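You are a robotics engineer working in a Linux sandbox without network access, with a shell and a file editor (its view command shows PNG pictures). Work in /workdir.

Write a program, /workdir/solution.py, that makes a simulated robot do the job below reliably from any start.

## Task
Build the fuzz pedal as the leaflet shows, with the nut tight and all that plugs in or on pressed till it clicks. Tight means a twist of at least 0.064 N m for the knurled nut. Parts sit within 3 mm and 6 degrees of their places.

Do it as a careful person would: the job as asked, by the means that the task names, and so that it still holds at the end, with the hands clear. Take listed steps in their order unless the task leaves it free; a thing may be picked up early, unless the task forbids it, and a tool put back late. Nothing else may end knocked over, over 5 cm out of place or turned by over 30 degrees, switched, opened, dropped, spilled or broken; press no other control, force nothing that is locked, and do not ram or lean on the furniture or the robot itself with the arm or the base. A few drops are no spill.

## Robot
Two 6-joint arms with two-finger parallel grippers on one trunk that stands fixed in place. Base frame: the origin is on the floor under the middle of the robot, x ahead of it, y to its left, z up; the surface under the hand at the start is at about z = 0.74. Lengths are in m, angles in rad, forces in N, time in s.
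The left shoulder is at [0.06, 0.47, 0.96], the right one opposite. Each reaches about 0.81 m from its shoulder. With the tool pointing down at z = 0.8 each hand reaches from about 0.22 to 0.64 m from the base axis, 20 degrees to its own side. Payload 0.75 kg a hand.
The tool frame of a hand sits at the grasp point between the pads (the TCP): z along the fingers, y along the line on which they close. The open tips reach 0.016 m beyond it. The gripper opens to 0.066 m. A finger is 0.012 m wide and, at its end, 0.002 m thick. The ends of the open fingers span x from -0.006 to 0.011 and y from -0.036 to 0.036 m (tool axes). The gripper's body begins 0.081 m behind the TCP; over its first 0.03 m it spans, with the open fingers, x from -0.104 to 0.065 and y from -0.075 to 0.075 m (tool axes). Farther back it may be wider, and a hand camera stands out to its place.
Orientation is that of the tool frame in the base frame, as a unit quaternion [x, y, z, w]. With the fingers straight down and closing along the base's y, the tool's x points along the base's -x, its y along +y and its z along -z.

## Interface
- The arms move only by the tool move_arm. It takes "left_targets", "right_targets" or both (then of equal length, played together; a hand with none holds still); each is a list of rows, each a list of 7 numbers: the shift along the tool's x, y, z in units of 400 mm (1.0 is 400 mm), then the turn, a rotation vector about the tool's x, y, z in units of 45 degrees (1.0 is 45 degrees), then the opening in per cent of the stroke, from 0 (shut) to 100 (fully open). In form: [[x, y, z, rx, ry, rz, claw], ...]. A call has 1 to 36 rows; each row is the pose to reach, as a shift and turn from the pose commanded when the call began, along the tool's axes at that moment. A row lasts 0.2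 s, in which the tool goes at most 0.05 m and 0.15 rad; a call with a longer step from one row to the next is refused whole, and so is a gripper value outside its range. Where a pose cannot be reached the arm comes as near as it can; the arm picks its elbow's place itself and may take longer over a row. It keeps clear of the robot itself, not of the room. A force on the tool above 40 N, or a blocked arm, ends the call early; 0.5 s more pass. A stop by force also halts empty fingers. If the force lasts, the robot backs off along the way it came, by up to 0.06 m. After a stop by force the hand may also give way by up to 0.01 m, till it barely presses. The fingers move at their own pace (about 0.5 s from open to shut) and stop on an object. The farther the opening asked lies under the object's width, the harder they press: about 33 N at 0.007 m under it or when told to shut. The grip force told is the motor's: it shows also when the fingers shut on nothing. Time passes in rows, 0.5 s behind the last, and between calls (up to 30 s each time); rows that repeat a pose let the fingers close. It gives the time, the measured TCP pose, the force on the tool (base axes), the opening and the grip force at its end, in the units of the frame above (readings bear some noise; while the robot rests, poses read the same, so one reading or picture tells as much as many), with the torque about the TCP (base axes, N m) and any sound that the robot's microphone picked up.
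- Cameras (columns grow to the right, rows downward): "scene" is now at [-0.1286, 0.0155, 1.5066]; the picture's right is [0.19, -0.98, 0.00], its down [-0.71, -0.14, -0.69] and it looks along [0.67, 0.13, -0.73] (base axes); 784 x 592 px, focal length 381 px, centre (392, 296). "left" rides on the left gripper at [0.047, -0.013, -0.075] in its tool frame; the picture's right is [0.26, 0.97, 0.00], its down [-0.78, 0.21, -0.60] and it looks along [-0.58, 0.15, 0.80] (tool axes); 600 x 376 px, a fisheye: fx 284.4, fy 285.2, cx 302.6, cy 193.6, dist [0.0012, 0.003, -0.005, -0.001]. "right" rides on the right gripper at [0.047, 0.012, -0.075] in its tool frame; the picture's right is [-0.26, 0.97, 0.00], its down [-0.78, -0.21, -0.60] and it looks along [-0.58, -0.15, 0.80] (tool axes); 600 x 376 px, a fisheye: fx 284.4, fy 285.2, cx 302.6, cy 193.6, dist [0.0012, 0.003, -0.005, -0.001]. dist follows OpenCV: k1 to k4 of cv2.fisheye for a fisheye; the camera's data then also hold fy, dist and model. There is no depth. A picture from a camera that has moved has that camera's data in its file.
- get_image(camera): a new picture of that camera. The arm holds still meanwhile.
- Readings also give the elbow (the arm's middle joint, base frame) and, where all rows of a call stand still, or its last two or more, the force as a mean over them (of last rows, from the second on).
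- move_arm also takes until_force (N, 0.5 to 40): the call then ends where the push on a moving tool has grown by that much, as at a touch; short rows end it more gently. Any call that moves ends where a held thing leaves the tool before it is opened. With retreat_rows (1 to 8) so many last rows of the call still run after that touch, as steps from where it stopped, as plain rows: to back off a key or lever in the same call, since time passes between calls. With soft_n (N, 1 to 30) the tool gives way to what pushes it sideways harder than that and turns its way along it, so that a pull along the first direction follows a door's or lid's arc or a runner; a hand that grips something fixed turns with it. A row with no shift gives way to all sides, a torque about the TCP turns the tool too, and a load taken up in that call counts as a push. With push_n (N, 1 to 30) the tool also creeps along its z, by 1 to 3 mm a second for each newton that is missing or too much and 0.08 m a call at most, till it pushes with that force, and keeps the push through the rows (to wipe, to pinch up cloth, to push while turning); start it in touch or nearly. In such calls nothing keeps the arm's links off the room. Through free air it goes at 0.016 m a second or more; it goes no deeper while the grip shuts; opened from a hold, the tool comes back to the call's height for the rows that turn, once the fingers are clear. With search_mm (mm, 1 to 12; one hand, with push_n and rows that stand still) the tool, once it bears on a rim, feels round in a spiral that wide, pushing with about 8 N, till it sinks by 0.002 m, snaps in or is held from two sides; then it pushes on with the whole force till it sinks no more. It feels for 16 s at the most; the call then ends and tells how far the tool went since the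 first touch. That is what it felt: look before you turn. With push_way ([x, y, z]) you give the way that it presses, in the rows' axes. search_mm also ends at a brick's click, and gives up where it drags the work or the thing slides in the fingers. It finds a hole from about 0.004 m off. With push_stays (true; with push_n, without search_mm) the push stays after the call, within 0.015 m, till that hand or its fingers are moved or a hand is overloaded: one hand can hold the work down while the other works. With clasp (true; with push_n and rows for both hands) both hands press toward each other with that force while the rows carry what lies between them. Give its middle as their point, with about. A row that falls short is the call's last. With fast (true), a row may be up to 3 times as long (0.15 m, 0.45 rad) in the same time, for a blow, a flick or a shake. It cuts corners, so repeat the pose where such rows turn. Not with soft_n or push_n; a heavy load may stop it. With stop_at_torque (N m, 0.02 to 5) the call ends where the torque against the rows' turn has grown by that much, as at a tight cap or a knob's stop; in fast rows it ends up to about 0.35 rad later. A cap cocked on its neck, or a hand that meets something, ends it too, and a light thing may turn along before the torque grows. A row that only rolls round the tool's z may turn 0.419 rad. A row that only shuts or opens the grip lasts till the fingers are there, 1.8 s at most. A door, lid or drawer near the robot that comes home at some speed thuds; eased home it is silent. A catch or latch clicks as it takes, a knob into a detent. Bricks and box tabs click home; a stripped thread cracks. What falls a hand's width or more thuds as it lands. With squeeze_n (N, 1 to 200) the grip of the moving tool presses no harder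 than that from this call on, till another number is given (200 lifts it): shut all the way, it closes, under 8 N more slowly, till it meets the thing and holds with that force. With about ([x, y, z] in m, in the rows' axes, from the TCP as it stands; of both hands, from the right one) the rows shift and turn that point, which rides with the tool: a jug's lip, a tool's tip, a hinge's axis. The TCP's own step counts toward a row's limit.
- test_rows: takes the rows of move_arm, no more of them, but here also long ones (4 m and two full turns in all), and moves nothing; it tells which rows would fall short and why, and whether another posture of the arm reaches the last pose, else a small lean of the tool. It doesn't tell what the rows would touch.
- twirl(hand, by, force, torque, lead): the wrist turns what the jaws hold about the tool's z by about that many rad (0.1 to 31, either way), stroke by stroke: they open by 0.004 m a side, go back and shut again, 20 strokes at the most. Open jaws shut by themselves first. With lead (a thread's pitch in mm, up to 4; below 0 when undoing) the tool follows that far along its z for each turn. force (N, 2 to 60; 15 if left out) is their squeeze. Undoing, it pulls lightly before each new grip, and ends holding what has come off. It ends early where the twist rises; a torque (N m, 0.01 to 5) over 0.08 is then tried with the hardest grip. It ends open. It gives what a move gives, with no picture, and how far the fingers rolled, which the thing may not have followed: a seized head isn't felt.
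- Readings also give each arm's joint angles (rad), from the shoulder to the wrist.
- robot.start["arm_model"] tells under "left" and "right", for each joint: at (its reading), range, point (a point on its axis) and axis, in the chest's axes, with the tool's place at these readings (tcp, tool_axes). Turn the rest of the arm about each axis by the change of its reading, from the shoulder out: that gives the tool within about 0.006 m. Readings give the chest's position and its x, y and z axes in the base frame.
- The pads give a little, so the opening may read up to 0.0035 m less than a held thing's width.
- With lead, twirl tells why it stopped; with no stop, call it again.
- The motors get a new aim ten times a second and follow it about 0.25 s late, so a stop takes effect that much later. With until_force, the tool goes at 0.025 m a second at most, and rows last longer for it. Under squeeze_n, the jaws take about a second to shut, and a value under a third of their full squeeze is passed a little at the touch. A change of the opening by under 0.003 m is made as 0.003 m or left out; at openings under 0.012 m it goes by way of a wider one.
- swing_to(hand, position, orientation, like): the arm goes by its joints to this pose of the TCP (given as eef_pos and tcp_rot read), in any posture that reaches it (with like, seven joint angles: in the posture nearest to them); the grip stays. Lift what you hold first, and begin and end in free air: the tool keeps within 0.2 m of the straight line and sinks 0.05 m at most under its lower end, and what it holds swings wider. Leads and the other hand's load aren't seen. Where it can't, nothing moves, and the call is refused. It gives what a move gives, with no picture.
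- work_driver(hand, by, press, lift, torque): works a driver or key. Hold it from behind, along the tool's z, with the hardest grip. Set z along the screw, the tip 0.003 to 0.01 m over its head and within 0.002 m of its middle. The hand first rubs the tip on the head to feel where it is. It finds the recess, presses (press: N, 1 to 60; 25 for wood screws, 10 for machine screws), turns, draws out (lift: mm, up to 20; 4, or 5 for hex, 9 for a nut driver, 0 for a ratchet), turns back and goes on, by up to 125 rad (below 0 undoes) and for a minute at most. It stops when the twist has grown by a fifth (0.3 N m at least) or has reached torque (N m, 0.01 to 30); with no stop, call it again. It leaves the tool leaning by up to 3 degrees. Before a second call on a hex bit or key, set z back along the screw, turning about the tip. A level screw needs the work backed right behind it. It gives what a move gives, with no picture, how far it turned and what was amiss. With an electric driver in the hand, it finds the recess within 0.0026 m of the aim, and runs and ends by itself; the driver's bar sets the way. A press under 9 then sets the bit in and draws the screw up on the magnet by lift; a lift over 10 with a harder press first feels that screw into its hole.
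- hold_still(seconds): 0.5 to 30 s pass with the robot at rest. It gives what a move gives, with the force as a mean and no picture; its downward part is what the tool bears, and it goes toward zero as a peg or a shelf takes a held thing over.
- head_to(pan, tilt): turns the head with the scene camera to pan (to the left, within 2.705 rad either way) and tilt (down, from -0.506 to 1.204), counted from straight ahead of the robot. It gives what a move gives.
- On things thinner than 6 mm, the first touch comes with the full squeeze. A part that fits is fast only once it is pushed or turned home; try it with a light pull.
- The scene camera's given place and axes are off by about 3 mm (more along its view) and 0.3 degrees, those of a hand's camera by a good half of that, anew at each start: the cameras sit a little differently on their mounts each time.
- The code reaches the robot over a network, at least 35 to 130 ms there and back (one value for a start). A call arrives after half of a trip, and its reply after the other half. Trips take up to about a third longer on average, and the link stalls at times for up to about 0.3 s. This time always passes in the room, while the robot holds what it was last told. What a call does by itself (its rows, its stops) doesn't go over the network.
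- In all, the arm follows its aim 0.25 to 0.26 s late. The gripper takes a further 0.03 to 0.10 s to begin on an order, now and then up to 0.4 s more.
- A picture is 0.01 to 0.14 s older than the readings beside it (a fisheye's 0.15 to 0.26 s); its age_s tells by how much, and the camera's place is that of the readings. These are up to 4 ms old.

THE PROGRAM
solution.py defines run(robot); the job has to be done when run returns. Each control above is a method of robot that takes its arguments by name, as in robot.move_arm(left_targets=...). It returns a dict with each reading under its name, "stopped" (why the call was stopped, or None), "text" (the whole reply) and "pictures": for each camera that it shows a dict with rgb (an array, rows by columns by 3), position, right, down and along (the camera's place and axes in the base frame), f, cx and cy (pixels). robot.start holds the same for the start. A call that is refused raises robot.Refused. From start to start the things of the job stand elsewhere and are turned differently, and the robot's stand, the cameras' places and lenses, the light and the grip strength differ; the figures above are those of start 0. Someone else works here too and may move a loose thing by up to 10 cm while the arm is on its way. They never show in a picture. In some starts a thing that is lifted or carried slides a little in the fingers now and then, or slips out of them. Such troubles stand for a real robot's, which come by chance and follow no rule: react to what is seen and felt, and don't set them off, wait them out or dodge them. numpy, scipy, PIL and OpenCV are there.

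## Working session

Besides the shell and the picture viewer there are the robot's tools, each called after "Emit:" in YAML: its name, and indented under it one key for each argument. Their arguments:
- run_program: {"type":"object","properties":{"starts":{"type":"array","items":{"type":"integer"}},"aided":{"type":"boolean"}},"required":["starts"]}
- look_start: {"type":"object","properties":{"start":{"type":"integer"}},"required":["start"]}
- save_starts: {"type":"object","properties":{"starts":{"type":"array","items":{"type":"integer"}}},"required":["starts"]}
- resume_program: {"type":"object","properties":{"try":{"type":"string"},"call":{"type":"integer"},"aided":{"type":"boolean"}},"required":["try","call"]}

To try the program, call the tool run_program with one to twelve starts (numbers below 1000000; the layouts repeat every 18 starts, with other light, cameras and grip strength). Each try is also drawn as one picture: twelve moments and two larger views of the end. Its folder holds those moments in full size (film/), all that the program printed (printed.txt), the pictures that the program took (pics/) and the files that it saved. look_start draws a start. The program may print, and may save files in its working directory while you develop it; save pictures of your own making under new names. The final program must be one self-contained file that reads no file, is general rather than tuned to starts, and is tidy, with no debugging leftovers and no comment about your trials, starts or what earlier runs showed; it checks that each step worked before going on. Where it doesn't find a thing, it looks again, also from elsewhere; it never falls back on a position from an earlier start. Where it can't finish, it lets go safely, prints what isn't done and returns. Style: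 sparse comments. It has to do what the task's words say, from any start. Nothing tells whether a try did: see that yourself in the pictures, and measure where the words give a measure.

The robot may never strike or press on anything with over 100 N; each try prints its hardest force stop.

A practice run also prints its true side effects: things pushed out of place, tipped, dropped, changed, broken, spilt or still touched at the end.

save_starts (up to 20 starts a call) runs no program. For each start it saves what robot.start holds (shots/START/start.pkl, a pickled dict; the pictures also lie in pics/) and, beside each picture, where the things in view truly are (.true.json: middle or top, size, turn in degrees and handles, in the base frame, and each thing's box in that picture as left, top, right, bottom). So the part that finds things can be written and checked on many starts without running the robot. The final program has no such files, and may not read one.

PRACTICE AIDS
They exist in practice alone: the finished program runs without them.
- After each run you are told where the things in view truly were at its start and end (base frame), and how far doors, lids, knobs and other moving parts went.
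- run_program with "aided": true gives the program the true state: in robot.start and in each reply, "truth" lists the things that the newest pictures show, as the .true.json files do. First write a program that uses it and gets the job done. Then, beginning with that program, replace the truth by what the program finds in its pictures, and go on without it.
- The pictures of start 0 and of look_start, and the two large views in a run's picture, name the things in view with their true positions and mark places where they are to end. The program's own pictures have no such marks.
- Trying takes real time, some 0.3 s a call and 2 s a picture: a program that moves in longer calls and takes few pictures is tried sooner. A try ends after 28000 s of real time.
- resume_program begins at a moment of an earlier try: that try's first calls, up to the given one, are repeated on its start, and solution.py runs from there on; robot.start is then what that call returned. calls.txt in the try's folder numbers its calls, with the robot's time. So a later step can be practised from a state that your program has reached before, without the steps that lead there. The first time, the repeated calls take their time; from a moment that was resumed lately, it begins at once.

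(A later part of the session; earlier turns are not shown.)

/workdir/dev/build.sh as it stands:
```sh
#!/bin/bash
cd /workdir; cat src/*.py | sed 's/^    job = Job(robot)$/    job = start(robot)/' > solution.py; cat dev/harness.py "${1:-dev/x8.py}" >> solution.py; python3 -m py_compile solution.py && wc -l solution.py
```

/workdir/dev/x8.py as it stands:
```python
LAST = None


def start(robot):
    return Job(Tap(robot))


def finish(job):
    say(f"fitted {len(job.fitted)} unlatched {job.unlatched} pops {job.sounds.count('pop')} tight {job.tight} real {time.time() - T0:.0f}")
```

Emit:
resume_program:
  try: "runs/062_start123"
  call: 620
  aided: true

```text
start 123: the program ran to its end; ended at 1159 s after 137 calls; force stops 0; side effects: none; picture: runs/063_start123/film.png
truly, at the start (base frame, m): pedal base middle [0.287, -0.105, 0.75], turned 5.0 degrees; pedal cover middle [0.47, -0.148, 0.755], turned -91.0 degrees; switch washer middle [0.523, -0.236, 0.754], turned -73.0 degrees; circuit board middle [0.489, 0.093, 0.756], turned -98.0 degrees; pedal battery middle [0.416, 0.231, 0.748], turned 29.0 degrees; transistor middle [0.333, 0.167, 0.745], turned -110.0 degrees; transistor middle [0.446, -0.058, 0.745], turned -61.0 degrees; white jack socket middle [0.262, 0.092, 0.747], turned -18.0 degrees; black jack socket middle [0.494, 0.171, 0.747], turned 3.0 degrees; red potentiometer middle [0.579, 0.142, 0.748], turned 71.0 degrees; yellow potentiometer middle [0.433, 0.013, 0.748], turned -177.0 degrees; blue potentiometer middle [0.348, 0.078, 0.748], turned -52.0 degrees; foot switch middle [0.511, 0.239, 0.748], turned 83.0 degrees; knurled nut middle [0.549, -0.309, 0.744], turned 135.0 degrees; red knob middle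 [0.38, -0.076, 0.748], turned -177.0 degrees; yellow knob middle [0.435, -0.306, 0.748], turned -178.0 degrees
truly, at the end (base frame, m): pedal base middle [0.314, -0.089, 0.75], turned -1.0 degrees; pedal cover middle [0.314, -0.089, 0.76], turned -1.0 degrees; switch washer middle [0.314, -0.111, 0.776], turned 150.0 degrees; circuit board middle [0.314, -0.074, 0.757], turned -1.0 degrees; pedal battery middle [0.313, -0.144, 0.757], turned -1.0 degrees; transistor middle [0.332, -0.112, 0.763], turned -91.0 degrees; transistor middle [0.295, -0.111, 0.763], turned -91.0 degrees; white jack socket middle [0.298, -0.083, 0.764], turned -1.0 degrees; black jack socket middle [0.33, -0.084, 0.764], turned -1.0 degrees; red potentiometer middle [0.301, -0.035, 0.773], turned -91.0 degrees; yellow potentiometer middle [0.328, -0.036, 0.773], turned -180.0 degrees; blue potentiometer middle [0.314, -0.059, 0.773], turned 89.0 degrees; foot switch middle [0.314, -0.111, 0.777], turned 179.0 degrees; knurled nut middle [0.314, -0.111, 0.786], turned -14.0 degrees; red knob middle [0.38, -0.076, 0.748], turned -177.0 degrees; yellow knob middle [0.435, -0.306, 0.748], turned -178.0 degrees
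done 0
```

```bash
cd /workdir; cut -c1-260 runs/063_start123/log.txt | sed "s/'//g"
```

```text
== as is
  note 0 sight base score 0.65 d [-0.95  0.73  0.14] [0.15 0.25 0.08]
  note 1 check nut score 0.48 d [ 0.31 -0.16  5.29] [ 0.56 -0.29  0.24]
    open unl 0 [(peda, [314.0, -89.0, 760.0], 0.0, 0), (foot, [314.0, -111.0, 777.0], 180.0, 0), (knur, [314.0, -111.0, 788.0], 102.0, 0)] F [-1.3 -0.7  0.5] M [-0.02  0.06 -0.01] tip [ 308.5  -112.12  784.42]
    grip unl 0 [(peda, [314.0, -89.0, 760.0], 0.0, 0), (foot, [314.0, -111.0, 777.0], 180.0, 0), (knur, [314.0, -111.0, 788.0], 102.0, 0)] F [ 0.  -1.5  2.9] M [0.01 0.01 0.  ] tip [ 308.57 -111.96  784.43]
    press unl 0 [(peda, [314.0, -89.0, 760.0], 0.0, 0), (foot, [314.0, -111.0, 777.0], 180.0, 0), (knur, [314.0, -111.0, 788.0], 102.0, 0)] F [ 0.   0.3 11.6] M [ 0.03  0.08 -0.01] tip [ 308.47 -112.06  784.33]
    roll 10 unl 0 [(peda, [314.0, -89.0, 760.0], 0.0, 0), (foot, [314.0, -111.0, 777.0], 180.0, 0), (knur, [314.0, -111.0, 788.0], 92.0, 0)] F [1.6 0.6 9.3] M [-0.01 -0.04  0.06] tip [ 308.32 -112.34  784.41]
    roll 10 unl 0 [(peda, [314.0, -89.0, 760.0], 0.0, 0), (foot, [314.0, -111.0, 777.0], 180.0, 0), (knur, [314.0, -111.0, 788.0], 82.0, 0)] F [0.  1.8 8.4] M [-0.06  0.02  0.08] tip [ 308.2  -111.89  784.09]
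   [639 move_arm] heard: pop
    roll 10 unl 1 [(peda, [314.0, -89.0, 760.0], 0.0, 0), (foot, [314.0, -111.0, 777.0], 179.0, 0), (knur, [314.0, -111.0, 788.0], 72.0, 0)] F [ 1.8  2.1 10.4] M [-0.06  0.02  0.07] tip [ 308.28 -111.89  783.87]
    roll 20 unl 1 [(peda, [314.0, -89.0, 760.0], 0.0, 0), (foot, [314.0, -111.0, 777.0], 179.0, 1), (knur, [314.0, -112.0, 788.0], 52.0, 1)] F [ 1.6  2.2 10.5] M [-0.05 -0.01  0.07] tip [ 308.18 -111.88  784.22]
    roll 20 unl 1 [(peda, [314.0, -89.0, 760.0], 0.0, 0), (foot, [314.0, -112.0, 777.0], 179.0, 1), (knur, [314.0, -112.0, 788.0], 32.0, 1)] F [ 2.   2.2 10.4] M [-0.09  0.03  0.08] tip [ 308.55 -111.93  784.16]
    roll 70 unl 1 [(peda, [314.0, -89.0, 760.0], 0.0, 0), (foot, [313.0, -112.0, 777.0], 179.0, 2), (knur, [313.0, -112.0, 788.0], -38.0, 2)] F [2.1 1.6 9. ] M [-0.05  0.09  0.06] tip [ 308.78 -111.9   784.25]
    roll 70 unl 1 [(peda, [314.0, -89.0, 760.0], -1.0, 0), (foot, [313.0, -111.0, 777.0], 179.0, 2), (knur, [313.0, -111.0, 787.0], -107.0, 2)] F [ 1.7  2.  10.5] M [0.04 0.06 0.03] tip [ 309.27 -112.68  783.95]
    relax unl 1 [(peda, [314.0, -89.0, 760.0], -1.0, 0), (foot, [313.0, -111.0, 777.0], 179.0, 2), (knur, [313.0, -111.0, 788.0], -107.0, 2)] F [ 0.  -1.   1.9] M [-0.08  0.05  0.01] tip [ 309.37 -112.68  784.05]
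   [651 move_arm] heard: snap
    opened unl 0 [(peda, [314.0, -89.0, 760.0], -1.0, 0), (foot, [314.0, -111.0, 777.0], 179.0, 0), (knur, [314.0, -111.0, 788.0], -107.0, 0)] F [0.9 1.5 0.4] M [-0.05 -0.01  0.01] tip [ 309.42 -112.35  784.13]
== press 14
  note 2 sight base score 0.64 d [ 0.06  0.11 -0.22] [ 0.31 -0.16 -0.04]
  note 3 check nut score 0.55 d [ 0.23 -0.19  5.06] [0.3  0.25 0.19]
    open unl 0 [(peda, [314.0, -89.0, 760.0], -1.0, 0), (foot, [314.0, -111.0, 777.0], 179.0, 0), (knur, [314.0, -111.0, 788.0], -107.0, 0)] F [ 0.3 -0.5  1.7] M [-0.05  0.06  0.  ] tip [ 308.23 -111.45  784.59]
    grip unl 0 [(peda, [314.0, -88.0, 760.0], -1.0, 0), (foot, [314.0, -111.0, 777.0], 179.0, 0), (knur, [314.0, -111.0, 788.0], -106.0, 0)] F [-1.2  0.1  4.4] M [0.04 0.09 0.06] tip [ 308.55 -112.02  784.51]
    press unl 0 [(peda, [314.0, -88.0, 760.0], -1.0, 0), (foot, [314.0, -111.0, 777.0], 179.0, 0), (knur, [314.0, -111.0, 787.0], -106.0, 0)] F [ 0.8  0.9 16.7] M [ 0.02  0.01 -0.01] tip [ 308.55 -112.02  784.21]
    roll 10 unl 0 [(peda, [314.0, -88.0, 760.0], -1.0, 0), (foot, [314.0, -111.0, 777.0], 179.0, 0), (knur, [314.0, -111.0, 787.0], -110.0, 0)] F [ 0.5  2.4 14.3] M [ 0.   -0.01  0.07] tip [ 307.86 -112.11  783.3 ]
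   [669 move_arm] heard: pop
    roll 20 unl 1 [(peda, [314.0, -88.0, 760.0], -1.0, 0), (foot, [314.0, -111.0, 777.0], 179.0, 0), (knur, [314.0, -111.0, 787.0], -130.0, 0)] F [ 2.3  2.7 12.5] M [-0.01 -0.06  0.11] tip [ 307.94 -111.75  782.97]
    roll 40 unl 1 [(peda, [314.0, -89.0, 760.0], -1.0, 0), (foot, [314.0, -111.0, 777.0], 179.0, 1), (knur, [313.0, -111.0, 787.0], -170.0, 1)] F [ 2.5  3.8 12.6] M [-0.05 -0.05  0.03] tip [ 307.97 -111.6   782.96]
    roll 70 unl 1 [(peda, [314.0, -89.0, 760.0], -1.0, 0), (foot, [313.0, -111.0, 777.0], 179.0, 2), (knur, [313.0, -112.0, 787.0], 121.0, 2)] F [ 2.8  2.2 13.2] M [-0.12  0.06  0.09] tip [ 308.65 -111.71  782.97]
    roll 70 unl 1 [(peda, [314.0, -89.0, 760.0], -1.0, 0), (foot, [313.0, -111.0, 777.0], 179.0, 2), (knur, [313.0, -111.0, 787.0], 52.0, 2)] F [ 3.4  2.3 14.5] M [ 0.13 -0.01  0.04] tip [ 308.58 -112.4   782.48]
    relax unl 1 [(peda, [314.0, -89.0, 760.0], -1.0, 0), (foot, [313.0, -111.0, 777.0], 179.0, 2), (knur, [313.0, -111.0, 787.0], 52.0, 2)] F [-0.3  0.6  1.2] M [ 0.06 -0.03 -0.04] tip [ 308.68 -112.49  782.68]
   [679 move_arm] heard: snap
    opened unl 0 [(peda, [314.0, -89.0, 760.0], -1.0, 0), (foot, [314.0, -111.0, 777.0], 179.0, 0), (knur, [314.0, -111.0, 787.0], 52.0, 0)] F [ 0.4  0.6 -1.2] M [ 0.   -0.02  0.01] tip [ 308.69 -112.39  782.78]
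== no press
  note 4 sight base score 0.62 d [-0.28 -0.38  0.05] [-0.29 -0.23 -0.  ]
  note 5 check nut score 0.51 d [ 0.26 -0.19  4.47] [0.   0.59 0.76]
    open unl 0 [(peda, [314.0, -89.0, 760.0], -1.0, 0), (foot, [314.0, -111.0, 777.0], 179.0, 0), (knur, [314.0, -111.0, 787.0], 52.0, 0)] F [-1.5 -2.9  0. ] M [ 0.04 -0.01 -0.06] tip [ 307.21 -112.7   785.12]
    grip unl 0 [(peda, [314.0, -89.0, 760.0], -1.0, 0), (foot, [314.0, -111.0, 777.0], 179.0, 0), (knur, [314.0, -111.0, 787.0], 52.0, 0)] F [-1.6 -2.   2.3] M [-0.14  0.01 -0.04] tip [ 307.71 -112.4   784.92]
    roll 10 unl 0 [(peda, [314.0, -89.0, 760.0], -1.0, 0), (foot, [314.0, -111.0, 777.0], 179.0, 0), (knur, [314.0, -111.0, 787.0], 42.0, 0)] F [-1.7 -1.4  1.6] M [-0.17  0.01  0.07] tip [ 307.67 -112.09  784.9 ]
    roll 20 unl 0 [(peda, [314.0, -89.0, 760.0], -1.0, 0), (foot, [314.0, -111.0, 777.0], 179.0, 0), (knur, [314.0, -111.0, 787.0], 22.0, 0)] F [-2.  -2.3  0.6] M [-0.1   0.02  0.12] tip [ 307.75 -111.73  784.77]
   [697 move_arm] heard: pop
    roll 40 unl 1 [(peda, [314.0, -89.0, 760.0], -1.0, 0), (foot, [314.0, -111.0, 778.0], 177.0, 0), (knur, [314.0, -111.0, 788.0], -18.0, 0)] F [-1.4 -0.6  1.2] M [-0.03  0.07  0.  ] tip [ 308.46 -111.02  786.07]
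    roll 70 unl 1 [(peda, [314.0, -89.0, 760.0], -1.0, 0), (foot, [314.0, -111.0, 778.0], 177.0, 0), (knur, [314.0, -111.0, 788.0], -89.0, 0)] F [ 0.3 -0.4  2.7] M [-0.05  0.07  0.05] tip [ 310.02 -110.89  785.74]
    roll 70 unl 1 [(peda, [314.0, -89.0, 760.0], -1.0, 0), (foot, [314.0, -111.0, 778.0], 179.0, 1), (knur, [315.0, -111.0, 787.0], -158.0, 1)] F [-1.1 -3.3  3.9] M [-0.13  0.04  0.09] tip [ 310.99 -112.17  785.43]
    relax unl 1 [(peda, [314.0, -89.0, 760.0], -1.0, 0), (foot, [314.0, -111.0, 778.0], 179.0, 1), (knur, [314.0, -111.0, 788.0], -158.0, 1)] F [ 0.3 -0.9  0.9] M [ 0.01 -0.04  0.  ] tip [ 310.89 -112.31  785.55]
    opened unl 1 [(peda, [314.0, -89.0, 760.0], -1.0, 0), (foot, [314.0, -110.0, 778.0], 179.0, 0), (knur, [314.0, -110.0, 788.0], -158.0, 0)] F [ 0.3 -1.2 -0.6] M [ 0.03 -0.07  0.02] tip [ 310.8  -112.21  785.65]
  note 6 sight base score 0.59 d [ 1.12 -0.16  0.45] [0.16 0.84 0.13]
PUSH switch 8 [-0.34  0.11  0.75] [ 1.   0.6 13.8]
   [716 move_arm] heard: snap
PUSH switch 14 [-0.24 -0.49 -0.25] [ 0.4  0.5 15.4]
== soft
  note 7 sight base score 0.62 d [-1.07  0.64 -0.08] [-0.46 -0.68 -0.02]
  note 8 check nut score 0.53 d [ 0.37 -0.25  3.47] [ 0.47  0.04 -0.29]
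    open unl 0 [(peda, [314.0, -89.0, 760.0], -1.0, 0), (foot, [314.0, -111.0, 777.0], 179.0, 0), (knur, [314.0, -111.0, 786.0], -158.0, 0)] F [0.  0.1 1.3] M [ 0.   -0.01 -0.03] tip [ 307.74 -110.94  784.49]
    grip unl 0 [(peda, [314.0, -89.0, 760.0], -1.0, 0), (foot, [314.0, -111.0, 777.0], 179.0, 0), (knur, [314.0, -111.0, 786.0], -158.0, 0)] F [-0.2 -0.9  3. ] M [ 0.08 -0.05 -0.06] tip [ 308.05 -112.2   783.31]
    press unl 0 [(peda, [314.0, -89.0, 760.0], -1.0, 0), (foot, [314.0, -111.0, 777.0], 179.0, 0), (knur, [314.0, -111.0, 786.0], -160.0, 0)] F [2.4 3.1 7. ] M [-0.04  0.    0.02] tip [ 307.74 -111.86  781.9 ]
   [732 move_arm] heard: pop
    roll 10 unl 1 [(peda, [314.0, -89.0, 760.0], -1.0, 0), (foot, [314.0, -112.0, 777.0], 179.0, 2), (knur, [314.0, -112.0, 786.0], -172.0, 2)] F [-0.2  1.9  6.1] M [ 0.16 -0.08  0.07] tip [ 307.07 -112.71  781.09]
    roll 20 unl 1 [(peda, [314.0, -89.0, 760.0], -1.0, 0), (foot, [314.0, -112.0, 778.0], 179.0, 3), (knur, [313.0, -113.0, 787.0], 162.0, 3)] F [-0.1  1.4  5.5] M [ 0.11 -0.13  0.05] tip [ 306.64 -113.07  779.97]
    roll 40 unl 1 [(peda, [314.0, -90.0, 760.0], -1.0, 0), (foot, [313.0, -113.0, 778.0], 179.0, 5), (knur, [313.0, -114.0, 787.0], 122.0, 5)] F [1.7 1.5 3.7] M [ 0.12 -0.11  0.09] tip [ 307.09 -113.05  779.78]
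    roll 70 unl 1 [(peda, [313.0, -90.0, 761.0], -1.0, 1), (foot, [312.0, -113.0, 778.0], 177.0, 7), (knur, [311.0, -114.0, 787.0], 52.0, 7)] F [2.  1.4 5.4] M [ 0.12 -0.08  0.08] tip [ 307.01 -113.17  779.31]
    roll 70 unl 1 [(peda, [313.0, -89.0, 761.0], -1.0, 2), (foot, [311.0, -112.0, 778.0], 176.0, 9), (knur, [309.0, -112.0, 787.0], -17.0, 9)] F [1.3 3.5 4. ] M [ 0.12 -0.03  0.07] tip [ 305.9  -113.16  778.69]
    relax unl 1 [(peda, [313.0, -89.0, 761.0], -1.0, 2), (foot, [311.0, -111.0, 778.0], 176.0, 9), (knur, [309.0, -111.0, 787.0], -17.0, 9)] F [1.  1.3 1.4] M [-0.04  0.    0.01] tip [ 306.1  -112.82  778.78]
    opened unl 1 [(peda, [314.0, -89.0, 760.0], -1.0, 0), (foot, [314.0, -111.0, 778.0], 180.0, 0), (knur, [314.0, -111.0, 787.0], -14.0, 0)] F [ 0.5  1.6 -0.3] M [-0.07  0.    0.01] tip [ 306.49 -112.38  778.86]
  note 9 sight base score 0.60 d [ 0.99 -1.17 -0.04] [ 0.35  0.65 -0.35]
PUSH switch 8 [-0.12 -0.36  0.6 ] [ 0.6 -0.9 10.7]
   [755 move_arm] heard: snap
PUSH switch 14 [ 0.31  0.27 -0.12] [ 1.9  2.4 16.5]
```

```bash
cd /workdir; dev/build.sh
```

```text
2650 solution.py
```

Emit:
run_program:
  starts: [126,127,128,129,130,131,132,133,134,135,136,137]

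```text
start 126: the program did not end by itself; ended at 97 s after 59 calls; force stops 0; side effects: none; picture: runs/064_start126/film.png
truly, at the start (base frame, m): pedal base middle [0.441, 0.007, 0.75], turned -79.0 degrees; pedal cover middle [0.431, -0.1, 0.755], turned -86.0 degrees; switch washer middle [0.564, -0.158, 0.754], turned -86.0 degrees; circuit board middle [0.467, 0.1, 0.756], turned -98.0 degrees; pedal battery middle [0.597, 0.282, 0.748], turned -66.0 degrees; transistor middle [0.325, 0.175, 0.745], turned 33.0 degrees; white jack socket middle [0.444, 0.162, 0.747], turned -116.0 degrees; black jack socket middle [0.609, 0.182, 0.747], turned -76.0 degrees; red potentiometer middle [0.49, 0.297, 0.748], turned 168.0 degrees; yellow potentiometer middle [0.601, 0.013, 0.748], turned -77.0 degrees; blue potentiometer middle [0.442, 0.202, 0.748], turned 172.0 degrees; foot switch middle [0.288, 0.092, 0.748], turned 58.0 degrees; knurled nut middle [0.436, -0.19, 0.744], turned -104.0 degrees; red knob middle [0.567, -0.034, 0.748], turned 116.0 degrees; yellow knob middle [0.386, -0.247, 0.748], turned 43.0 degrees; blue knob middle [0.378, -0.186, 0.748], turned 32.0 degrees
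truly, at the end (base frame, m): pedal base middle [0.441, 0.007, 0.75], turned -79.0 degrees; pedal cover middle [0.431, -0.1, 0.755], turned -86.0 degrees; switch washer middle [0.564, -0.158, 0.754], turned -86.0 degrees; circuit board middle [0.467, 0.1, 0.756], turned -98.0 degrees; pedal battery middle [0.597, 0.282, 0.748], turned -66.0 degrees; transistor middle [0.553, 0.138, 0.745], turned -74.0 degrees; transistor middle [0.325, 0.175, 0.745], turned 33.0 degrees; white jack socket middle [0.444, 0.162, 0.747], turned -116.0 degrees; black jack socket middle [0.609, 0.182, 0.747], turned -76.0 degrees; red potentiometer middle [0.49, 0.297, 0.748], turned 168.0 degrees; yellow potentiometer middle [0.601, 0.013, 0.748], turned -77.0 degrees; blue potentiometer middle [0.442, 0.202, 0.748], turned 172.0 degrees; foot switch middle [0.288, 0.092, 0.748], turned 58.0 degrees; knurled nut middle [0.436, -0.19, 0.744], turned -104.0 degrees; red knob middle [0.567, -0.034, 0.748], turned 116.0 degrees; yellow knob middle [0.386, -0.247, 0.748], turned 43.0 degrees

start 127: the program ran to its end; ended at 2044 s after 1005 calls; force stops 0; side effects: none; picture: runs/064_start127/film.png
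truly, at the start (base frame, m): pedal base middle [0.369, -0.064, 0.75], turned -90.0 degrees; pedal cover middle [0.392, -0.198, 0.755], turned -90.0 degrees; switch washer middle [0.466, -0.275, 0.754], turned -110.0 degrees; circuit board middle [0.406, 0.058, 0.756], turned -73.0 degrees; pedal battery middle [0.333, 0.248, 0.748], turned -78.0 degrees; transistor middle [0.3, 0.181, 0.745], turned 29.0 degrees; transistor middle [0.249, -0.018, 0.745], turned -103.0 degrees; white jack socket middle [0.241, 0.078, 0.747], turned -86.0 degrees; black jack socket middle [0.499, -0.073, 0.747], turned 12.0 degrees; red potentiometer middle [0.431, 0.159, 0.748], turned 116.0 degrees; yellow potentiometer middle [0.572, 0.145, 0.748], turned 90.0 degrees; blue potentiometer middle [0.475, 0.24, 0.748], turned 72.0 degrees; foot switch middle [0.54, -0.125, 0.748], turned -112.0 degrees; knurled nut middle [0.529, 0.062, 0.744], turned 125.0 degrees; red knob middle [0.404, -0.264, 0.748], turned -80.0 degrees; yellow knob middle [0.557, -0.187, 0.748], turned 92.0 degrees
truly, at the end (base frame, m): pedal base middle [0.368, -0.067, 0.75], turned -90.0 degrees; pedal cover middle [0.368, -0.067, 0.76], turned -90.0 degrees; switch washer middle [0.347, -0.067, 0.776], turned -27.0 degrees; black jack socket middle [0.374, -0.084, 0.764], turned -90.0 degrees; red potentiometer middle [0.422, -0.054, 0.773], turned 0.0 degrees; yellow potentiometer middle [0.422, -0.081, 0.773], turned 179.0 degrees; blue potentiometer middle [0.398, -0.068, 0.773], turned 0.0 degrees; foot switch middle [0.346, -0.067, 0.777], turned 179.0 degrees; knurled nut middle [0.346, -0.067, 0.782], turned 152.0 degrees; red knob middle [0.422, -0.054, 0.785], turned -90.0 degrees; yellow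 knob middle [0.422, -0.081, 0.785], turned -91.0 degrees; blue knob middle [0.398, -0.068, 0.785], turned -91.0 degrees; switch topper middle [0.346, -0.067, 0.797], turned -64.0 degrees; thumb nut middle [0.374, 0.552, 0.906], turned -90.0 degrees; guard cage middle [0.374, 0.62, 0.857], turned -90.0 degrees; thumb nut middle [0.374, 0.688, 0.906], turned -90.0 degrees
fitted 17 unlatched 0 pops 5 tight True real 1809

start 128: the program ran to its end; ended at 1674 s after 948 calls; force stops 0; side effects: none; picture: runs/064_start128/film.png
truly, at the start (base frame, m): pedal base middle [0.41, 0.088, 0.75], turned -97.0 degrees; pedal cover middle [0.442, 0.002, 0.755], turned -90.0 degrees; switch washer middle [0.517, -0.076, 0.754], turned -85.0 degrees; circuit board middle [0.442, 0.218, 0.756], turned -90.0 degrees; pedal battery middle [0.295, 0.263, 0.748], turned 41.0 degrees; transistor middle [0.649, 0.382, 0.745], turned -173.0 degrees; transistor middle [0.481, 0.151, 0.745], turned 4.0 degrees; white jack socket middle [0.523, 0.165, 0.747], turned 28.0 degrees; black jack socket middle [0.562, 0.289, 0.747], turned 143.0 degrees; red potentiometer middle [0.53, 0.107, 0.748], turned 93.0 degrees; yellow potentiometer middle [0.333, 0.191, 0.748], turned -122.0 degrees; blue potentiometer middle [0.575, 0.236, 0.748], turned 140.0 degrees; foot switch middle [0.273, 0.123, 0.748], turned -126.0 degrees; knurled nut middle [0.572, 0.168, 0.744], turned 102.0 degrees; red knob middle [0.399, -0.09, 0.748], turned -148.0 degrees; yellow knob middle [0.584, -0.048, 0.748], turned 79.0 degrees
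truly, at the end (base frame, m): pedal base middle [0.327, 0.06, 0.75], turned -16.0 degrees; pedal cover middle [0.327, 0.06, 0.76], turned -16.0 degrees; switch washer middle [0.321, 0.039, 0.776], turned -18.0 degrees; knurled nut middle [0.321, 0.039, 0.782], turned 38.0 degrees; red knob middle [0.329, 0.116, 0.785], turned -16.0 degrees; yellow knob middle [0.355, 0.108, 0.785], turned -17.0 degrees; blue knob middle [0.335, 0.089, 0.785], turned -15.0 degrees; switch topper middle [0.321, 0.039, 0.797], turned -37.0 degrees; red block middle [0.337, -0.385, 0.783], turned -86.0 degrees; teal block middle [0.409, -0.385, 0.77], turned -94.0 degrees; black block middle [0.409, -0.313, 0.795], turned -90.0 degrees; diffuser board middle [0.454, -0.54, 0.762], turned -90.0 degrees; thumb nut middle [0.424, 0.752, 0.906], turned -90.0 degrees; blown valve middle [0.517, 0.571, 0.786], turned -90.0 degrees; scrap tray middle [0.377, 0.592, 0.755], turned -90.0 degrees; yellow block middle [0.337, -0.313, 0.758], turned -89.0 degrees
fitted 17 unlatched 0 pops 4 tight True real 1475

start 129: the program ran to its end; ended at 1646 s after 890 calls; force stops 0; side effects: none; picture: runs/064_start129/film.png
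truly, at the start (base frame, m): pedal base middle [0.354, -0.371, 0.75], turned -85.0 degrees; pedal cover middle [0.442, -0.117, 0.755], turned 133.0 degrees; switch washer middle [0.567, -0.172, 0.754], turned -71.0 degrees; circuit board middle [0.505, 0.053, 0.756], turned -94.0 degrees; pedal battery middle [0.392, 0.145, 0.748], turned 130.0 degrees; transistor middle [0.587, 0.007, 0.745], turned 156.0 degrees; transistor middle [0.341, -0.127, 0.745], turned 99.0 degrees; white jack socket middle [0.363, 0.044, 0.747], turned 169.0 degrees; black jack socket middle [0.385, 0.233, 0.747], turned 30.0 degrees; red potentiometer middle [0.468, 0.168, 0.748], turned -31.0 degrees; yellow potentiometer middle [0.292, 0.158, 0.748], turned -163.0 degrees; blue potentiometer middle [0.292, -0.12, 0.748], turned -71.0 degrees; foot switch middle [0.53, 0.183, 0.748], turned 77.0 degrees; knurled nut middle [0.532, -0.354, 0.744], turned 118.0 degrees; red knob middle [0.464, -0.351, 0.748], turned -158.0 degrees; yellow knob middle [0.53, -0.259, 0.748], turned -102.0 degrees
truly, at the end (base frame, m): pedal base middle [0.306, 0.06, 0.75], turned 179.0 degrees; pedal cover middle [0.305, 0.061, 0.76], turned 179.0 degrees; switch washer middle [0.306, 0.083, 0.776], turned -5.0 degrees; red potentiometer middle [0.318, 0.006, 0.773], turned 89.0 degrees; yellow potentiometer middle [0.291, 0.007, 0.773], turned 89.0 degrees; blue potentiometer middle [0.305, 0.03, 0.773], turned 89.0 degrees; knurled nut middle [0.306, 0.082, 0.782], turned -68.0 degrees; red knob middle [0.318, 0.006, 0.785], turned 177.0 degrees; yellow knob middle [0.291, 0.007, 0.785], turned 180.0 degrees; blue knob middle [0.305, 0.03, 0.785], turned 180.0 degrees; switch topper middle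 [0.306, 0.082, 0.797], turned -64.0 degrees; thumb nut middle [0.424, 0.552, 0.906], turned -90.0 degrees; keeper bar middle [0.424, 0.62, 0.886], turned -90.0 degrees; guard cage middle [0.424, 0.62, 0.857], turned -90.0 degrees; thumb nut middle [0.424, 0.688, 0.906], turned -90.0 degrees; valve shield middle [0.424, 0.62, 0.838], turned -90.0 degrees
fitted 17 unlatched 0 pops 6 tight True real 1456

start 130: the program ran to its end; ended at 1763 s after 967 calls; force stops 0; side effects: none; picture: runs/064_start130/film.png
truly, at the start (base frame, m): pedal base middle [0.444, -0.066, 0.75], turned -94.0 degrees; pedal cover middle [0.417, -0.171, 0.755], turned -89.0 degrees; switch washer middle [0.54, -0.268, 0.754], turned -100.0 degrees; circuit board middle [0.462, 0.056, 0.756], turned -85.0 degrees; pedal battery middle [0.605, -0.071, 0.748], turned 92.0 degrees; transistor middle [0.472, -0.006, 0.745], turned -82.0 degrees; transistor middle [0.592, 0.132, 0.745], turned -162.0 degrees; white jack socket middle [0.267, 0.071, 0.747], turned -168.0 degrees; black jack socket middle [0.459, 0.243, 0.747], turned 159.0 degrees; red potentiometer middle [0.297, -0.09, 0.748], turned 66.0 degrees; yellow potentiometer middle [0.493, 0.128, 0.748], turned -91.0 degrees; blue potentiometer middle [0.352, 0.189, 0.748], turned 126.0 degrees; foot switch middle [0.599, -0.142, 0.748], turned 2.0 degrees; knurled nut middle [0.296, -0.203, 0.744], turned 69.0 degrees; red knob middle [0.385, -0.284, 0.748], turned -82.0 degrees; yellow knob middle [0.433, -0.271, 0.748], turned -145.0 degrees
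truly, at the end (base frame, m): pedal base middle [0.34, -0.008, 0.75], turned -153.0 degrees; pedal cover middle [0.339, -0.008, 0.76], turned -153.0 degrees; switch washer middle [0.337, -0.004, 0.776], turned 61.0 degrees; circuit board middle [0.347, -0.022, 0.757], turned -152.0 degrees; pedal battery middle [0.315, 0.04, 0.757], turned -152.0 degrees; white jack socket middle [0.357, -0.006, 0.764], turned -153.0 degrees; red potentiometer middle [0.377, -0.05, 0.773], turned 118.0 degrees; yellow potentiometer middle [0.353, -0.062, 0.773], turned -151.0 degrees; blue potentiometer middle [0.354, -0.035, 0.773], turned -63.0 degrees; foot switch middle [0.33, 0.011, 0.777], turned -154.0 degrees; knurled nut middle [0.335, -0.006, 0.782], turned 97.0 degrees; red knob middle [0.385, -0.284, 0.748], turned -82.0 degrees; yellow knob middle [0.433, -0.271, 0.748], turned -145.0 degrees; blue knob middle [0.333, -0.274, 0.748], turned 135.0 degrees; switch topper middle [0.681, -0.356, 0.746], turned 15.0 degrees; thumb nut middle [0.424, 0.552, 0.906], turned -90.0 degrees
Not done tightening the nut keeps failing
fitted 13 unlatched 0 pops 1 tight False real 1733

start 131: the program ran to its end; ended at 1527 s after 943 calls; force stops 0; side effects: none; picture: runs/064_start131/film.png
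truly, at the start (base frame, m): pedal base middle [0.379, 0.014, 0.75], turned -96.0 degrees; pedal cover middle [0.445, -0.077, 0.755], turned -91.0 degrees; switch washer middle [0.438, -0.179, 0.754], turned -89.0 degrees; circuit board middle [0.545, 0.091, 0.756], turned -67.0 degrees; pedal battery middle [0.426, 0.26, 0.748], turned 15.0 degrees; transistor middle [0.322, 0.18, 0.745], turned -62.0 degrees; transistor middle [0.599, 0.197, 0.745], turned -103.0 degrees; white jack socket middle [0.379, 0.161, 0.747], turned -46.0 degrees; black jack socket middle [0.539, 0.163, 0.747], turned -26.0 degrees; red potentiometer middle [0.346, -0.068, 0.748], turned -90.0 degrees; yellow potentiometer middle [0.269, 0.165, 0.748], turned -26.0 degrees; blue potentiometer middle [0.455, 0.367, 0.748], turned -1.0 degrees; foot switch middle [0.416, 0.153, 0.748], turned 92.0 degrees; knurled nut middle [0.574, -0.144, 0.744], turned -28.0 degrees; red knob middle [0.548, 0.02, 0.748], turned -177.0 degrees; yellow knob middle [0.381, -0.144, 0.748], turned 34.0 degrees
truly, at the end (base frame, m): pedal base middle [0.355, 0.07, 0.75], turned -136.0 degrees; pedal cover middle [0.355, 0.07, 0.76], turned -136.0 degrees; switch washer middle [0.34, 0.085, 0.776], turned -166.0 degrees; knurled nut middle [0.34, 0.085, 0.782], turned 24.0 degrees; red knob middle [0.403, 0.041, 0.785], turned -137.0 degrees; yellow knob middle [0.384, 0.022, 0.785], turned -136.0 degrees; blue knob middle [0.376, 0.048, 0.785], turned -136.0 degrees; switch topper middle [0.34, 0.085, 0.797], turned -127.0 degrees; thumb nut middle [0.424, 0.652, 0.906], turned -90.0 degrees; red block middle [0.337, -0.485, 0.783], turned -86.0 degrees; black block middle [0.409, -0.413, 0.795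], turned -90.0 degrees; teal block middle [0.409, -0.485, 0.77], turned -94.0 degrees; yellow block middle [0.337, -0.413, 0.758], turned -89.0 degrees; red block middle [0.481, -0.413, 0.783], turned -92.0 degrees; scrap tray middle [0.377, 0.492, 0.755], turned -90.0 degrees; blown valve middle [0.517, 0.471, 0.786], turned -90.0 degrees
fitted 17 unlatched 0 pops 2 tight True real 1303

start 132: the program ran to its end; ended at 1690 s after 1042 calls; force stops 0; side effects: none; picture: runs/064_start132/film.png
truly, at the start (base frame, m): pedal base middle [0.636, -0.188, 0.75], turned -180.0 degrees; pedal cover middle [0.579, -0.025, 0.755], turned -84.0 degrees; switch washer middle [0.554, -0.27, 0.754], turned -65.0 degrees; circuit board middle [0.529, 0.101, 0.756], turned -93.0 degrees; pedal battery middle [0.439, -0.08, 0.748], turned -71.0 degrees; transistor middle [0.44, 0.075, 0.745], turned -123.0 degrees; transistor middle [0.384, 0.252, 0.745], turned 56.0 degrees; white jack socket middle [0.437, 0.025, 0.747], turned 33.0 degrees; black jack socket middle [0.35, 0.031, 0.747], turned 53.0 degrees; red potentiometer middle [0.64, 0.053, 0.748], turned -13.0 degrees; yellow potentiometer middle [0.315, 0.199, 0.748], turned 81.0 degrees; blue potentiometer middle [0.35, 0.137, 0.748], turned 101.0 degrees; foot switch middle [0.575, 0.234, 0.748], turned -30.0 degrees; knurled nut middle [0.59, -0.328, 0.744], turned -137.0 degrees; red knob middle [0.373, -0.267, 0.748], turned -121.0 degrees; yellow knob middle [0.391, -0.214, 0.748], turned -141.0 degrees
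truly, at the end (base frame, m): pedal base middle [0.368, 0.112, 0.75], turned -150.0 degrees; pedal cover middle [0.369, 0.112, 0.76], turned -150.0 degrees; switch washer middle [0.358, 0.13, 0.776], turned 26.0 degrees; knurled nut middle [0.357, 0.131, 0.782], turned -30.0 degrees; red knob middle [0.407, 0.071, 0.785], turned -150.0 degrees; yellow knob middle [0.383, 0.058, 0.785], turned -151.0 degrees; blue knob middle [0.383, 0.086, 0.785], turned -150.0 degrees; switch topper middle [0.357, 0.131, 0.797], turned -7.0 degrees; thumb nut middle [0.474, 0.602, 0.906], turned -90.0 degrees; black block middle [0.459, -0.463, 0.795], turned -90.0 degrees; red block middle [0.387, -0.535, 0.783], turned -86.0 degrees; guard cage middle [0.474, 0.67, 0.857], turned -90.0 degrees; yellow block middle [0.387, -0.463, 0.758], turned -89.0 degrees; teal block middle [0.459, -0.535, 0.77], turned -94.0 degrees; valve shield middle [0.474, 0.67, 0.838], turned -90.0 degrees; scrap tray middle [0.427, 0.442, 0.755], turned -90.0 degrees
fitted 17 unlatched 0 pops 5 tight True real 1449

start 133: the program ran to its end; ended at 1983 s after 1049 calls; force stops 0; side effects: none; picture: runs/064_start133/film.png
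truly, at the start (base frame, m): pedal base middle [0.527, -0.155, 0.75], turned 91.0 degrees; pedal cover middle [0.357, -0.318, 0.755], turned -174.0 degrees; switch washer middle [0.602, -0.27, 0.754], turned -125.0 degrees; circuit board middle [0.478, -0.051, 0.756], turned -60.0 degrees; pedal battery middle [0.557, 0.059, 0.748], turned -82.0 degrees; transistor middle [0.616, -0.014, 0.745], turned 66.0 degrees; transistor middle [0.305, 0.074, 0.745], turned 136.0 degrees; white jack socket middle [0.381, -0.15, 0.747], turned -171.0 degrees; black jack socket middle [0.379, 0.108, 0.747], turned 40.0 degrees; red potentiometer middle [0.582, -0.072, 0.748], turned 47.0 degrees; yellow potentiometer middle [0.376, -0.023, 0.748], turned -106.0 degrees; blue potentiometer middle [0.686, 0.151, 0.748], turned -22.0 degrees; foot switch middle [0.535, 0.134, 0.748], turned -146.0 degrees; knurled nut middle [0.463, -0.336, 0.744], turned -46.0 degrees; red knob middle [0.427, -0.285, 0.748], turned 125.0 degrees; yellow knob middle [0.434, -0.382, 0.748], turned -13.0 degrees
truly, at the end (base frame, m): pedal base middle [0.386, 0.047, 0.75], turned -59.0 degrees; pedal cover middle [0.386, 0.046, 0.76], turned -59.0 degrees; switch washer middle [0.367, 0.035, 0.776], turned -90.0 degrees; knurled nut middle [0.367, 0.035, 0.782], turned 100.0 degrees; red knob middle [0.426, 0.086, 0.785], turned -61.0 degrees; yellow knob middle [0.439, 0.062, 0.785], turned -58.0 degrees; blue knob middle [0.412, 0.062, 0.785], turned -60.0 degrees; switch topper middle [0.367, 0.035, 0.797], turned -25.0 degrees; thumb nut middle [0.474, 0.502, 0.906], turned -90.0 degrees; guard cage middle [0.474, 0.57, 0.857], turned -90.0 degrees; thumb nut middle [0.474, 0.638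, 0.906], turned -90.0 degrees; valve shield middle [0.474, 0.57, 0.838], turned -90.0 degrees; black block middle [0.459, -0.563, 0.795], turned -90.0 degrees; yellow block middle [0.387, -0.563, 0.758], turned -89.0 degrees; red block middle [0.387, -0.635, 0.783], turned -86.0 degrees; red block middle [0.531, -0.563, 0.783], turned -92.0 degrees
fitted 17 unlatched 0 pops 4 tight True real 1735

start 134: the program ran to its end; ended at 1391 s after 876 calls; force stops 0; side effects: none; picture: runs/064_start134/film.png
truly, at the start (base frame, m): pedal base middle [0.429, -0.166, 0.75], turned 93.0 degrees; pedal cover middle [0.458, -0.442, 0.755], turned 81.0 degrees; switch washer middle [0.525, -0.248, 0.754], turned -68.0 degrees; circuit board middle [0.391, -0.085, 0.756], turned -92.0 degrees; pedal battery middle [0.294, 0.145, 0.748], turned 37.0 degrees; transistor middle [0.487, 0.118, 0.745], turned -163.0 degrees; transistor middle [0.373, 0.033, 0.745], turned 119.0 degrees; white jack socket middle [0.421, 0.156, 0.747], turned 137.0 degrees; black jack socket middle [0.253, 0.056, 0.747], turned -95.0 degrees; red potentiometer middle [0.376, 0.123, 0.748], turned 81.0 degrees; yellow potentiometer middle [0.479, -0.009, 0.748], turned 22.0 degrees; blue potentiometer middle [0.543, -0.132, 0.748], turned -129.0 degrees; foot switch middle [0.431, 0.045, 0.748], turned 96.0 degrees; knurled nut middle [0.369, -0.36, 0.744], turned 112.0 degrees; red knob middle [0.392, -0.312, 0.748], turned 56.0 degrees; yellow knob middle [0.606, -0.41, 0.748], turned 111.0 degrees
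truly, at the end (base frame, m): pedal base middle [0.302, 0.029, 0.75], turned -2.0 degrees; pedal cover middle [0.302, 0.029, 0.76], turned -2.0 degrees; switch washer middle [0.301, 0.007, 0.776], turned -143.0 degrees; red potentiometer middle [0.29, 0.083, 0.773], turned -92.0 degrees; yellow potentiometer middle [0.317, 0.082, 0.773], turned 88.0 degrees; blue potentiometer middle [0.303, 0.059, 0.773], turned -92.0 degrees; foot switch middle [0.301, 0.007, 0.777], turned 176.0 degrees; knurled nut middle [0.301, 0.007, 0.782], turned 142.0 degrees; red knob middle [0.29, 0.083, 0.785], turned -2.0 degrees; yellow knob middle [0.317, 0.082, 0.785], turned 0.0 degrees; blue knob middle [0.303, 0.059, 0.785], turned -1.0 degrees; switch topper middle [0.301, 0.007, 0.797], turned 66.0 degrees; thumb nut middle [0.374, 0.502, 0.906], turned -90.0 degrees; guard cage middle [0.374, 0.57, 0.857], turned -90.0 degrees; valve shield middle [0.374, 0.57, 0.838], turned -90.0 degrees; black block middle [0.359, -0.563, 0.795], turned -90.0 degrees
fitted 17 unlatched 0 pops 4 tight True real 1197

start 135: the program ran to its end; ended at 1450 s after 907 calls; force stops 0; side effects: none; picture: runs/064_start135/film.png
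truly, at the start (base frame, m): pedal base middle [0.439, -0.051, 0.75], turned -20.0 degrees; pedal cover middle [0.312, -0.186, 0.755], turned 13.0 degrees; switch washer middle [0.531, -0.216, 0.754], turned -108.0 degrees; circuit board middle [0.473, 0.121, 0.756], turned -108.0 degrees; pedal battery middle [0.513, 0.208, 0.748], turned -96.0 degrees; transistor middle [0.325, 0.168, 0.745], turned -15.0 degrees; transistor middle [0.323, 0.057, 0.745], turned -142.0 degrees; white jack socket middle [0.297, 0.269, 0.747], turned 59.0 degrees; black jack socket middle [0.478, 0.282, 0.747], turned 77.0 degrees; red potentiometer middle [0.58, -0.113, 0.748], turned 82.0 degrees; yellow potentiometer middle [0.391, 0.202, 0.748], turned 154.0 degrees; blue potentiometer middle [0.443, 0.357, 0.748], turned -85.0 degrees; foot switch middle [0.567, 0.066, 0.748], turned -128.0 degrees; knurled nut middle [0.522, -0.05, 0.744], turned 97.0 degrees; red knob middle [0.399, -0.173, 0.748], turned 110.0 degrees; yellow knob middle [0.394, -0.243, 0.748], turned -1.0 degrees
truly, at the end (base frame, m): pedal base middle [0.369, -0.059, 0.75], turned 74.0 degrees; pedal cover middle [0.369, -0.059, 0.76], turned 75.0 degrees; switch washer middle [0.39, -0.065, 0.776], turned 42.0 degrees; circuit board middle [0.354, -0.055, 0.757], turned 75.0 degrees; transistor middle [0.395, -0.047, 0.763], turned -15.0 degrees; white jack socket middle [0.359, -0.073, 0.764], turned 75.0 degrees; foot switch middle [0.39, -0.065, 0.777], turned 74.0 degrees; knurled nut middle [0.39, -0.065, 0.782], turned -151.0 degrees; red knob middle [0.313, -0.058, 0.785], turned 74.0 degrees; yellow knob middle [0.32, -0.032, 0.785], turned 76.0 degrees; blue knob middle [0.34, -0.052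, 0.785], turned 75.0 degrees; switch topper middle [0.39, -0.065, 0.797], turned 47.0 degrees; thumb nut middle [0.424, 0.652, 0.906], turned -90.0 degrees; black block middle [0.409, -0.413, 0.795], turned -90.0 degrees; red block middle [0.337, -0.485, 0.783], turned -86.0 degrees; teal block middle [0.409, -0.485, 0.77], turned -94.0 degrees
fitted 17 unlatched 0 pops 1 tight True real 1227

start 136: the program ran to its end; ended at 1790 s after 991 calls; force stops 0; side effects: none; picture: runs/064_start136/film.png
truly, at the start (base frame, m): pedal base middle [0.392, -0.04, 0.75], turned -90.0 degrees; pedal cover middle [0.351, -0.206, 0.755], turned -176.0 degrees; switch washer middle [0.434, -0.156, 0.754], turned -111.0 degrees; circuit board middle [0.423, 0.036, 0.756], turned -86.0 degrees; pedal battery middle [0.427, 0.113, 0.748], turned 63.0 degrees; transistor middle [0.405, 0.175, 0.745], turned 64.0 degrees; transistor middle [0.306, 0.049, 0.745], turned -13.0 degrees; white jack socket middle [0.561, -0.074, 0.747], turned 174.0 degrees; black jack socket middle [0.531, 0.113, 0.747], turned 71.0 degrees; red potentiometer middle [0.27, 0.141, 0.748], turned 105.0 degrees; yellow potentiometer middle [0.504, -0.102, 0.748], turned -27.0 degrees; blue potentiometer middle [0.36, 0.183, 0.748], turned 95.0 degrees; foot switch middle [0.556, 0.259, 0.748], turned -46.0 degrees; knurled nut middle [0.58, -0.234, 0.744], turned 133.0 degrees; red knob middle [0.277, -0.063, 0.748], turned -2.0 degrees; yellow knob middle [0.507, -0.17, 0.748], turned -77.0 degrees
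truly, at the end (base frame, m): pedal base middle [0.366, -0.047, 0.75], turned -120.0 degrees; pedal cover middle [0.366, -0.047, 0.76], turned -120.0 degrees; switch washer middle [0.347, -0.036, 0.776], turned 26.0 degrees; circuit board middle [0.38, -0.054, 0.757], turned -120.0 degrees; pedal battery middle [0.319, -0.02, 0.757], turned -119.0 degrees; transistor middle [0.356, -0.02, 0.763], turned 147.0 degrees; transistor middle [0.338, -0.052, 0.763], turned 154.0 degrees; white jack socket middle [0.379, -0.036, 0.764], turned -120.0 degrees; black jack socket middle [0.363, -0.063, 0.764], turned -120.0 degrees; red potentiometer middle [0.42, -0.062, 0.773], turned -30.0 degrees; yellow potentiometer middle [0.406, -0.085, 0.773], turned -29.0 degrees; blue potentiometer middle [0.392, -0.061, 0.773], turned -30.0 degrees; foot switch middle [0.347, -0.036, 0.777], turned -121.0 degrees; knurled nut middle [0.347, -0.036, 0.782], turned 105.0 degrees; red knob middle [0.42, -0.062, 0.785], turned -119.0 degrees; yellow knob middle [0.406, -0.085, 0.785], turned -119.0 degrees
fitted 17 unlatched 0 pops 4 tight True real 1582

start 137: the program ran to its end; ended at 1845 s after 1021 calls; force stops 0; side effects: none; picture: runs/064_start137/film.png
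truly, at the start (base frame, m): pedal base middle [0.444, 0.069, 0.75], turned 65.0 degrees; pedal cover middle [0.49, -0.043, 0.755], turned -92.0 degrees; switch washer middle [0.654, -0.075, 0.754], turned -96.0 degrees; circuit board middle [0.49, 0.185, 0.756], turned -94.0 degrees; pedal battery middle [0.359, -0.046, 0.748], turned -26.0 degrees; transistor middle [0.354, 0.279, 0.745], turned -67.0 degrees; transistor middle [0.536, 0.271, 0.745], turned -79.0 degrees; white jack socket middle [0.588, 0.247, 0.747], turned -34.0 degrees; black jack socket middle [0.648, 0.264, 0.747], turned -84.0 degrees; red potentiometer middle [0.603, 0.141, 0.748], turned 67.0 degrees; yellow potentiometer middle [0.569, 0.335, 0.748], turned 158.0 degrees; blue potentiometer middle [0.372, 0.232, 0.748], turned -127.0 degrees; foot switch middle [0.318, 0.184, 0.748], turned -169.0 degrees; knurled nut middle [0.645, 0.051, 0.744], turned -124.0 degrees; red knob middle [0.622, -0.236, 0.748], turned -59.0 degrees; yellow knob middle [0.596, -0.004, 0.748], turned -65.0 degrees
truly, at the end (base frame, m): pedal base middle [0.392, 0.087, 0.75], turned 89.0 degrees; pedal cover middle [0.392, 0.087, 0.76], turned 90.0 degrees; switch washer middle [0.414, 0.086, 0.776], turned -91.0 degrees; white jack socket middle [0.385, 0.071, 0.764], turned 90.0 degrees; red potentiometer middle [0.337, 0.074, 0.773], turned 0.0 degrees; knurled nut middle [0.414, 0.087, 0.782], turned 71.0 degrees; red knob middle [0.337, 0.074, 0.785], turned 90.0 degrees; yellow knob middle [0.338, 0.101, 0.785], turned 90.0 degrees; blue knob middle [0.362, 0.087, 0.785], turned 89.0 degrees; switch topper middle [0.414, 0.087, 0.797], turned 55.0 degrees; red block middle [0.387, -0.435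, 0.783], turned -86.0 degrees; thumb nut middle [0.474, 0.702, 0.906], turned -90.0 degrees; black block middle [0.459, -0.363, 0.795], turned -90.0 degrees; teal block middle [0.459, -0.435, 0.77], turned -94.0 degrees; yellow block middle [0.387, -0.363, 0.758], turned -89.0 degrees; scrap tray middle [0.427, 0.542, 0.755], turned -90.0 degrees
fitted 17 unlatched 0 pops 4 tight True real 1612
```

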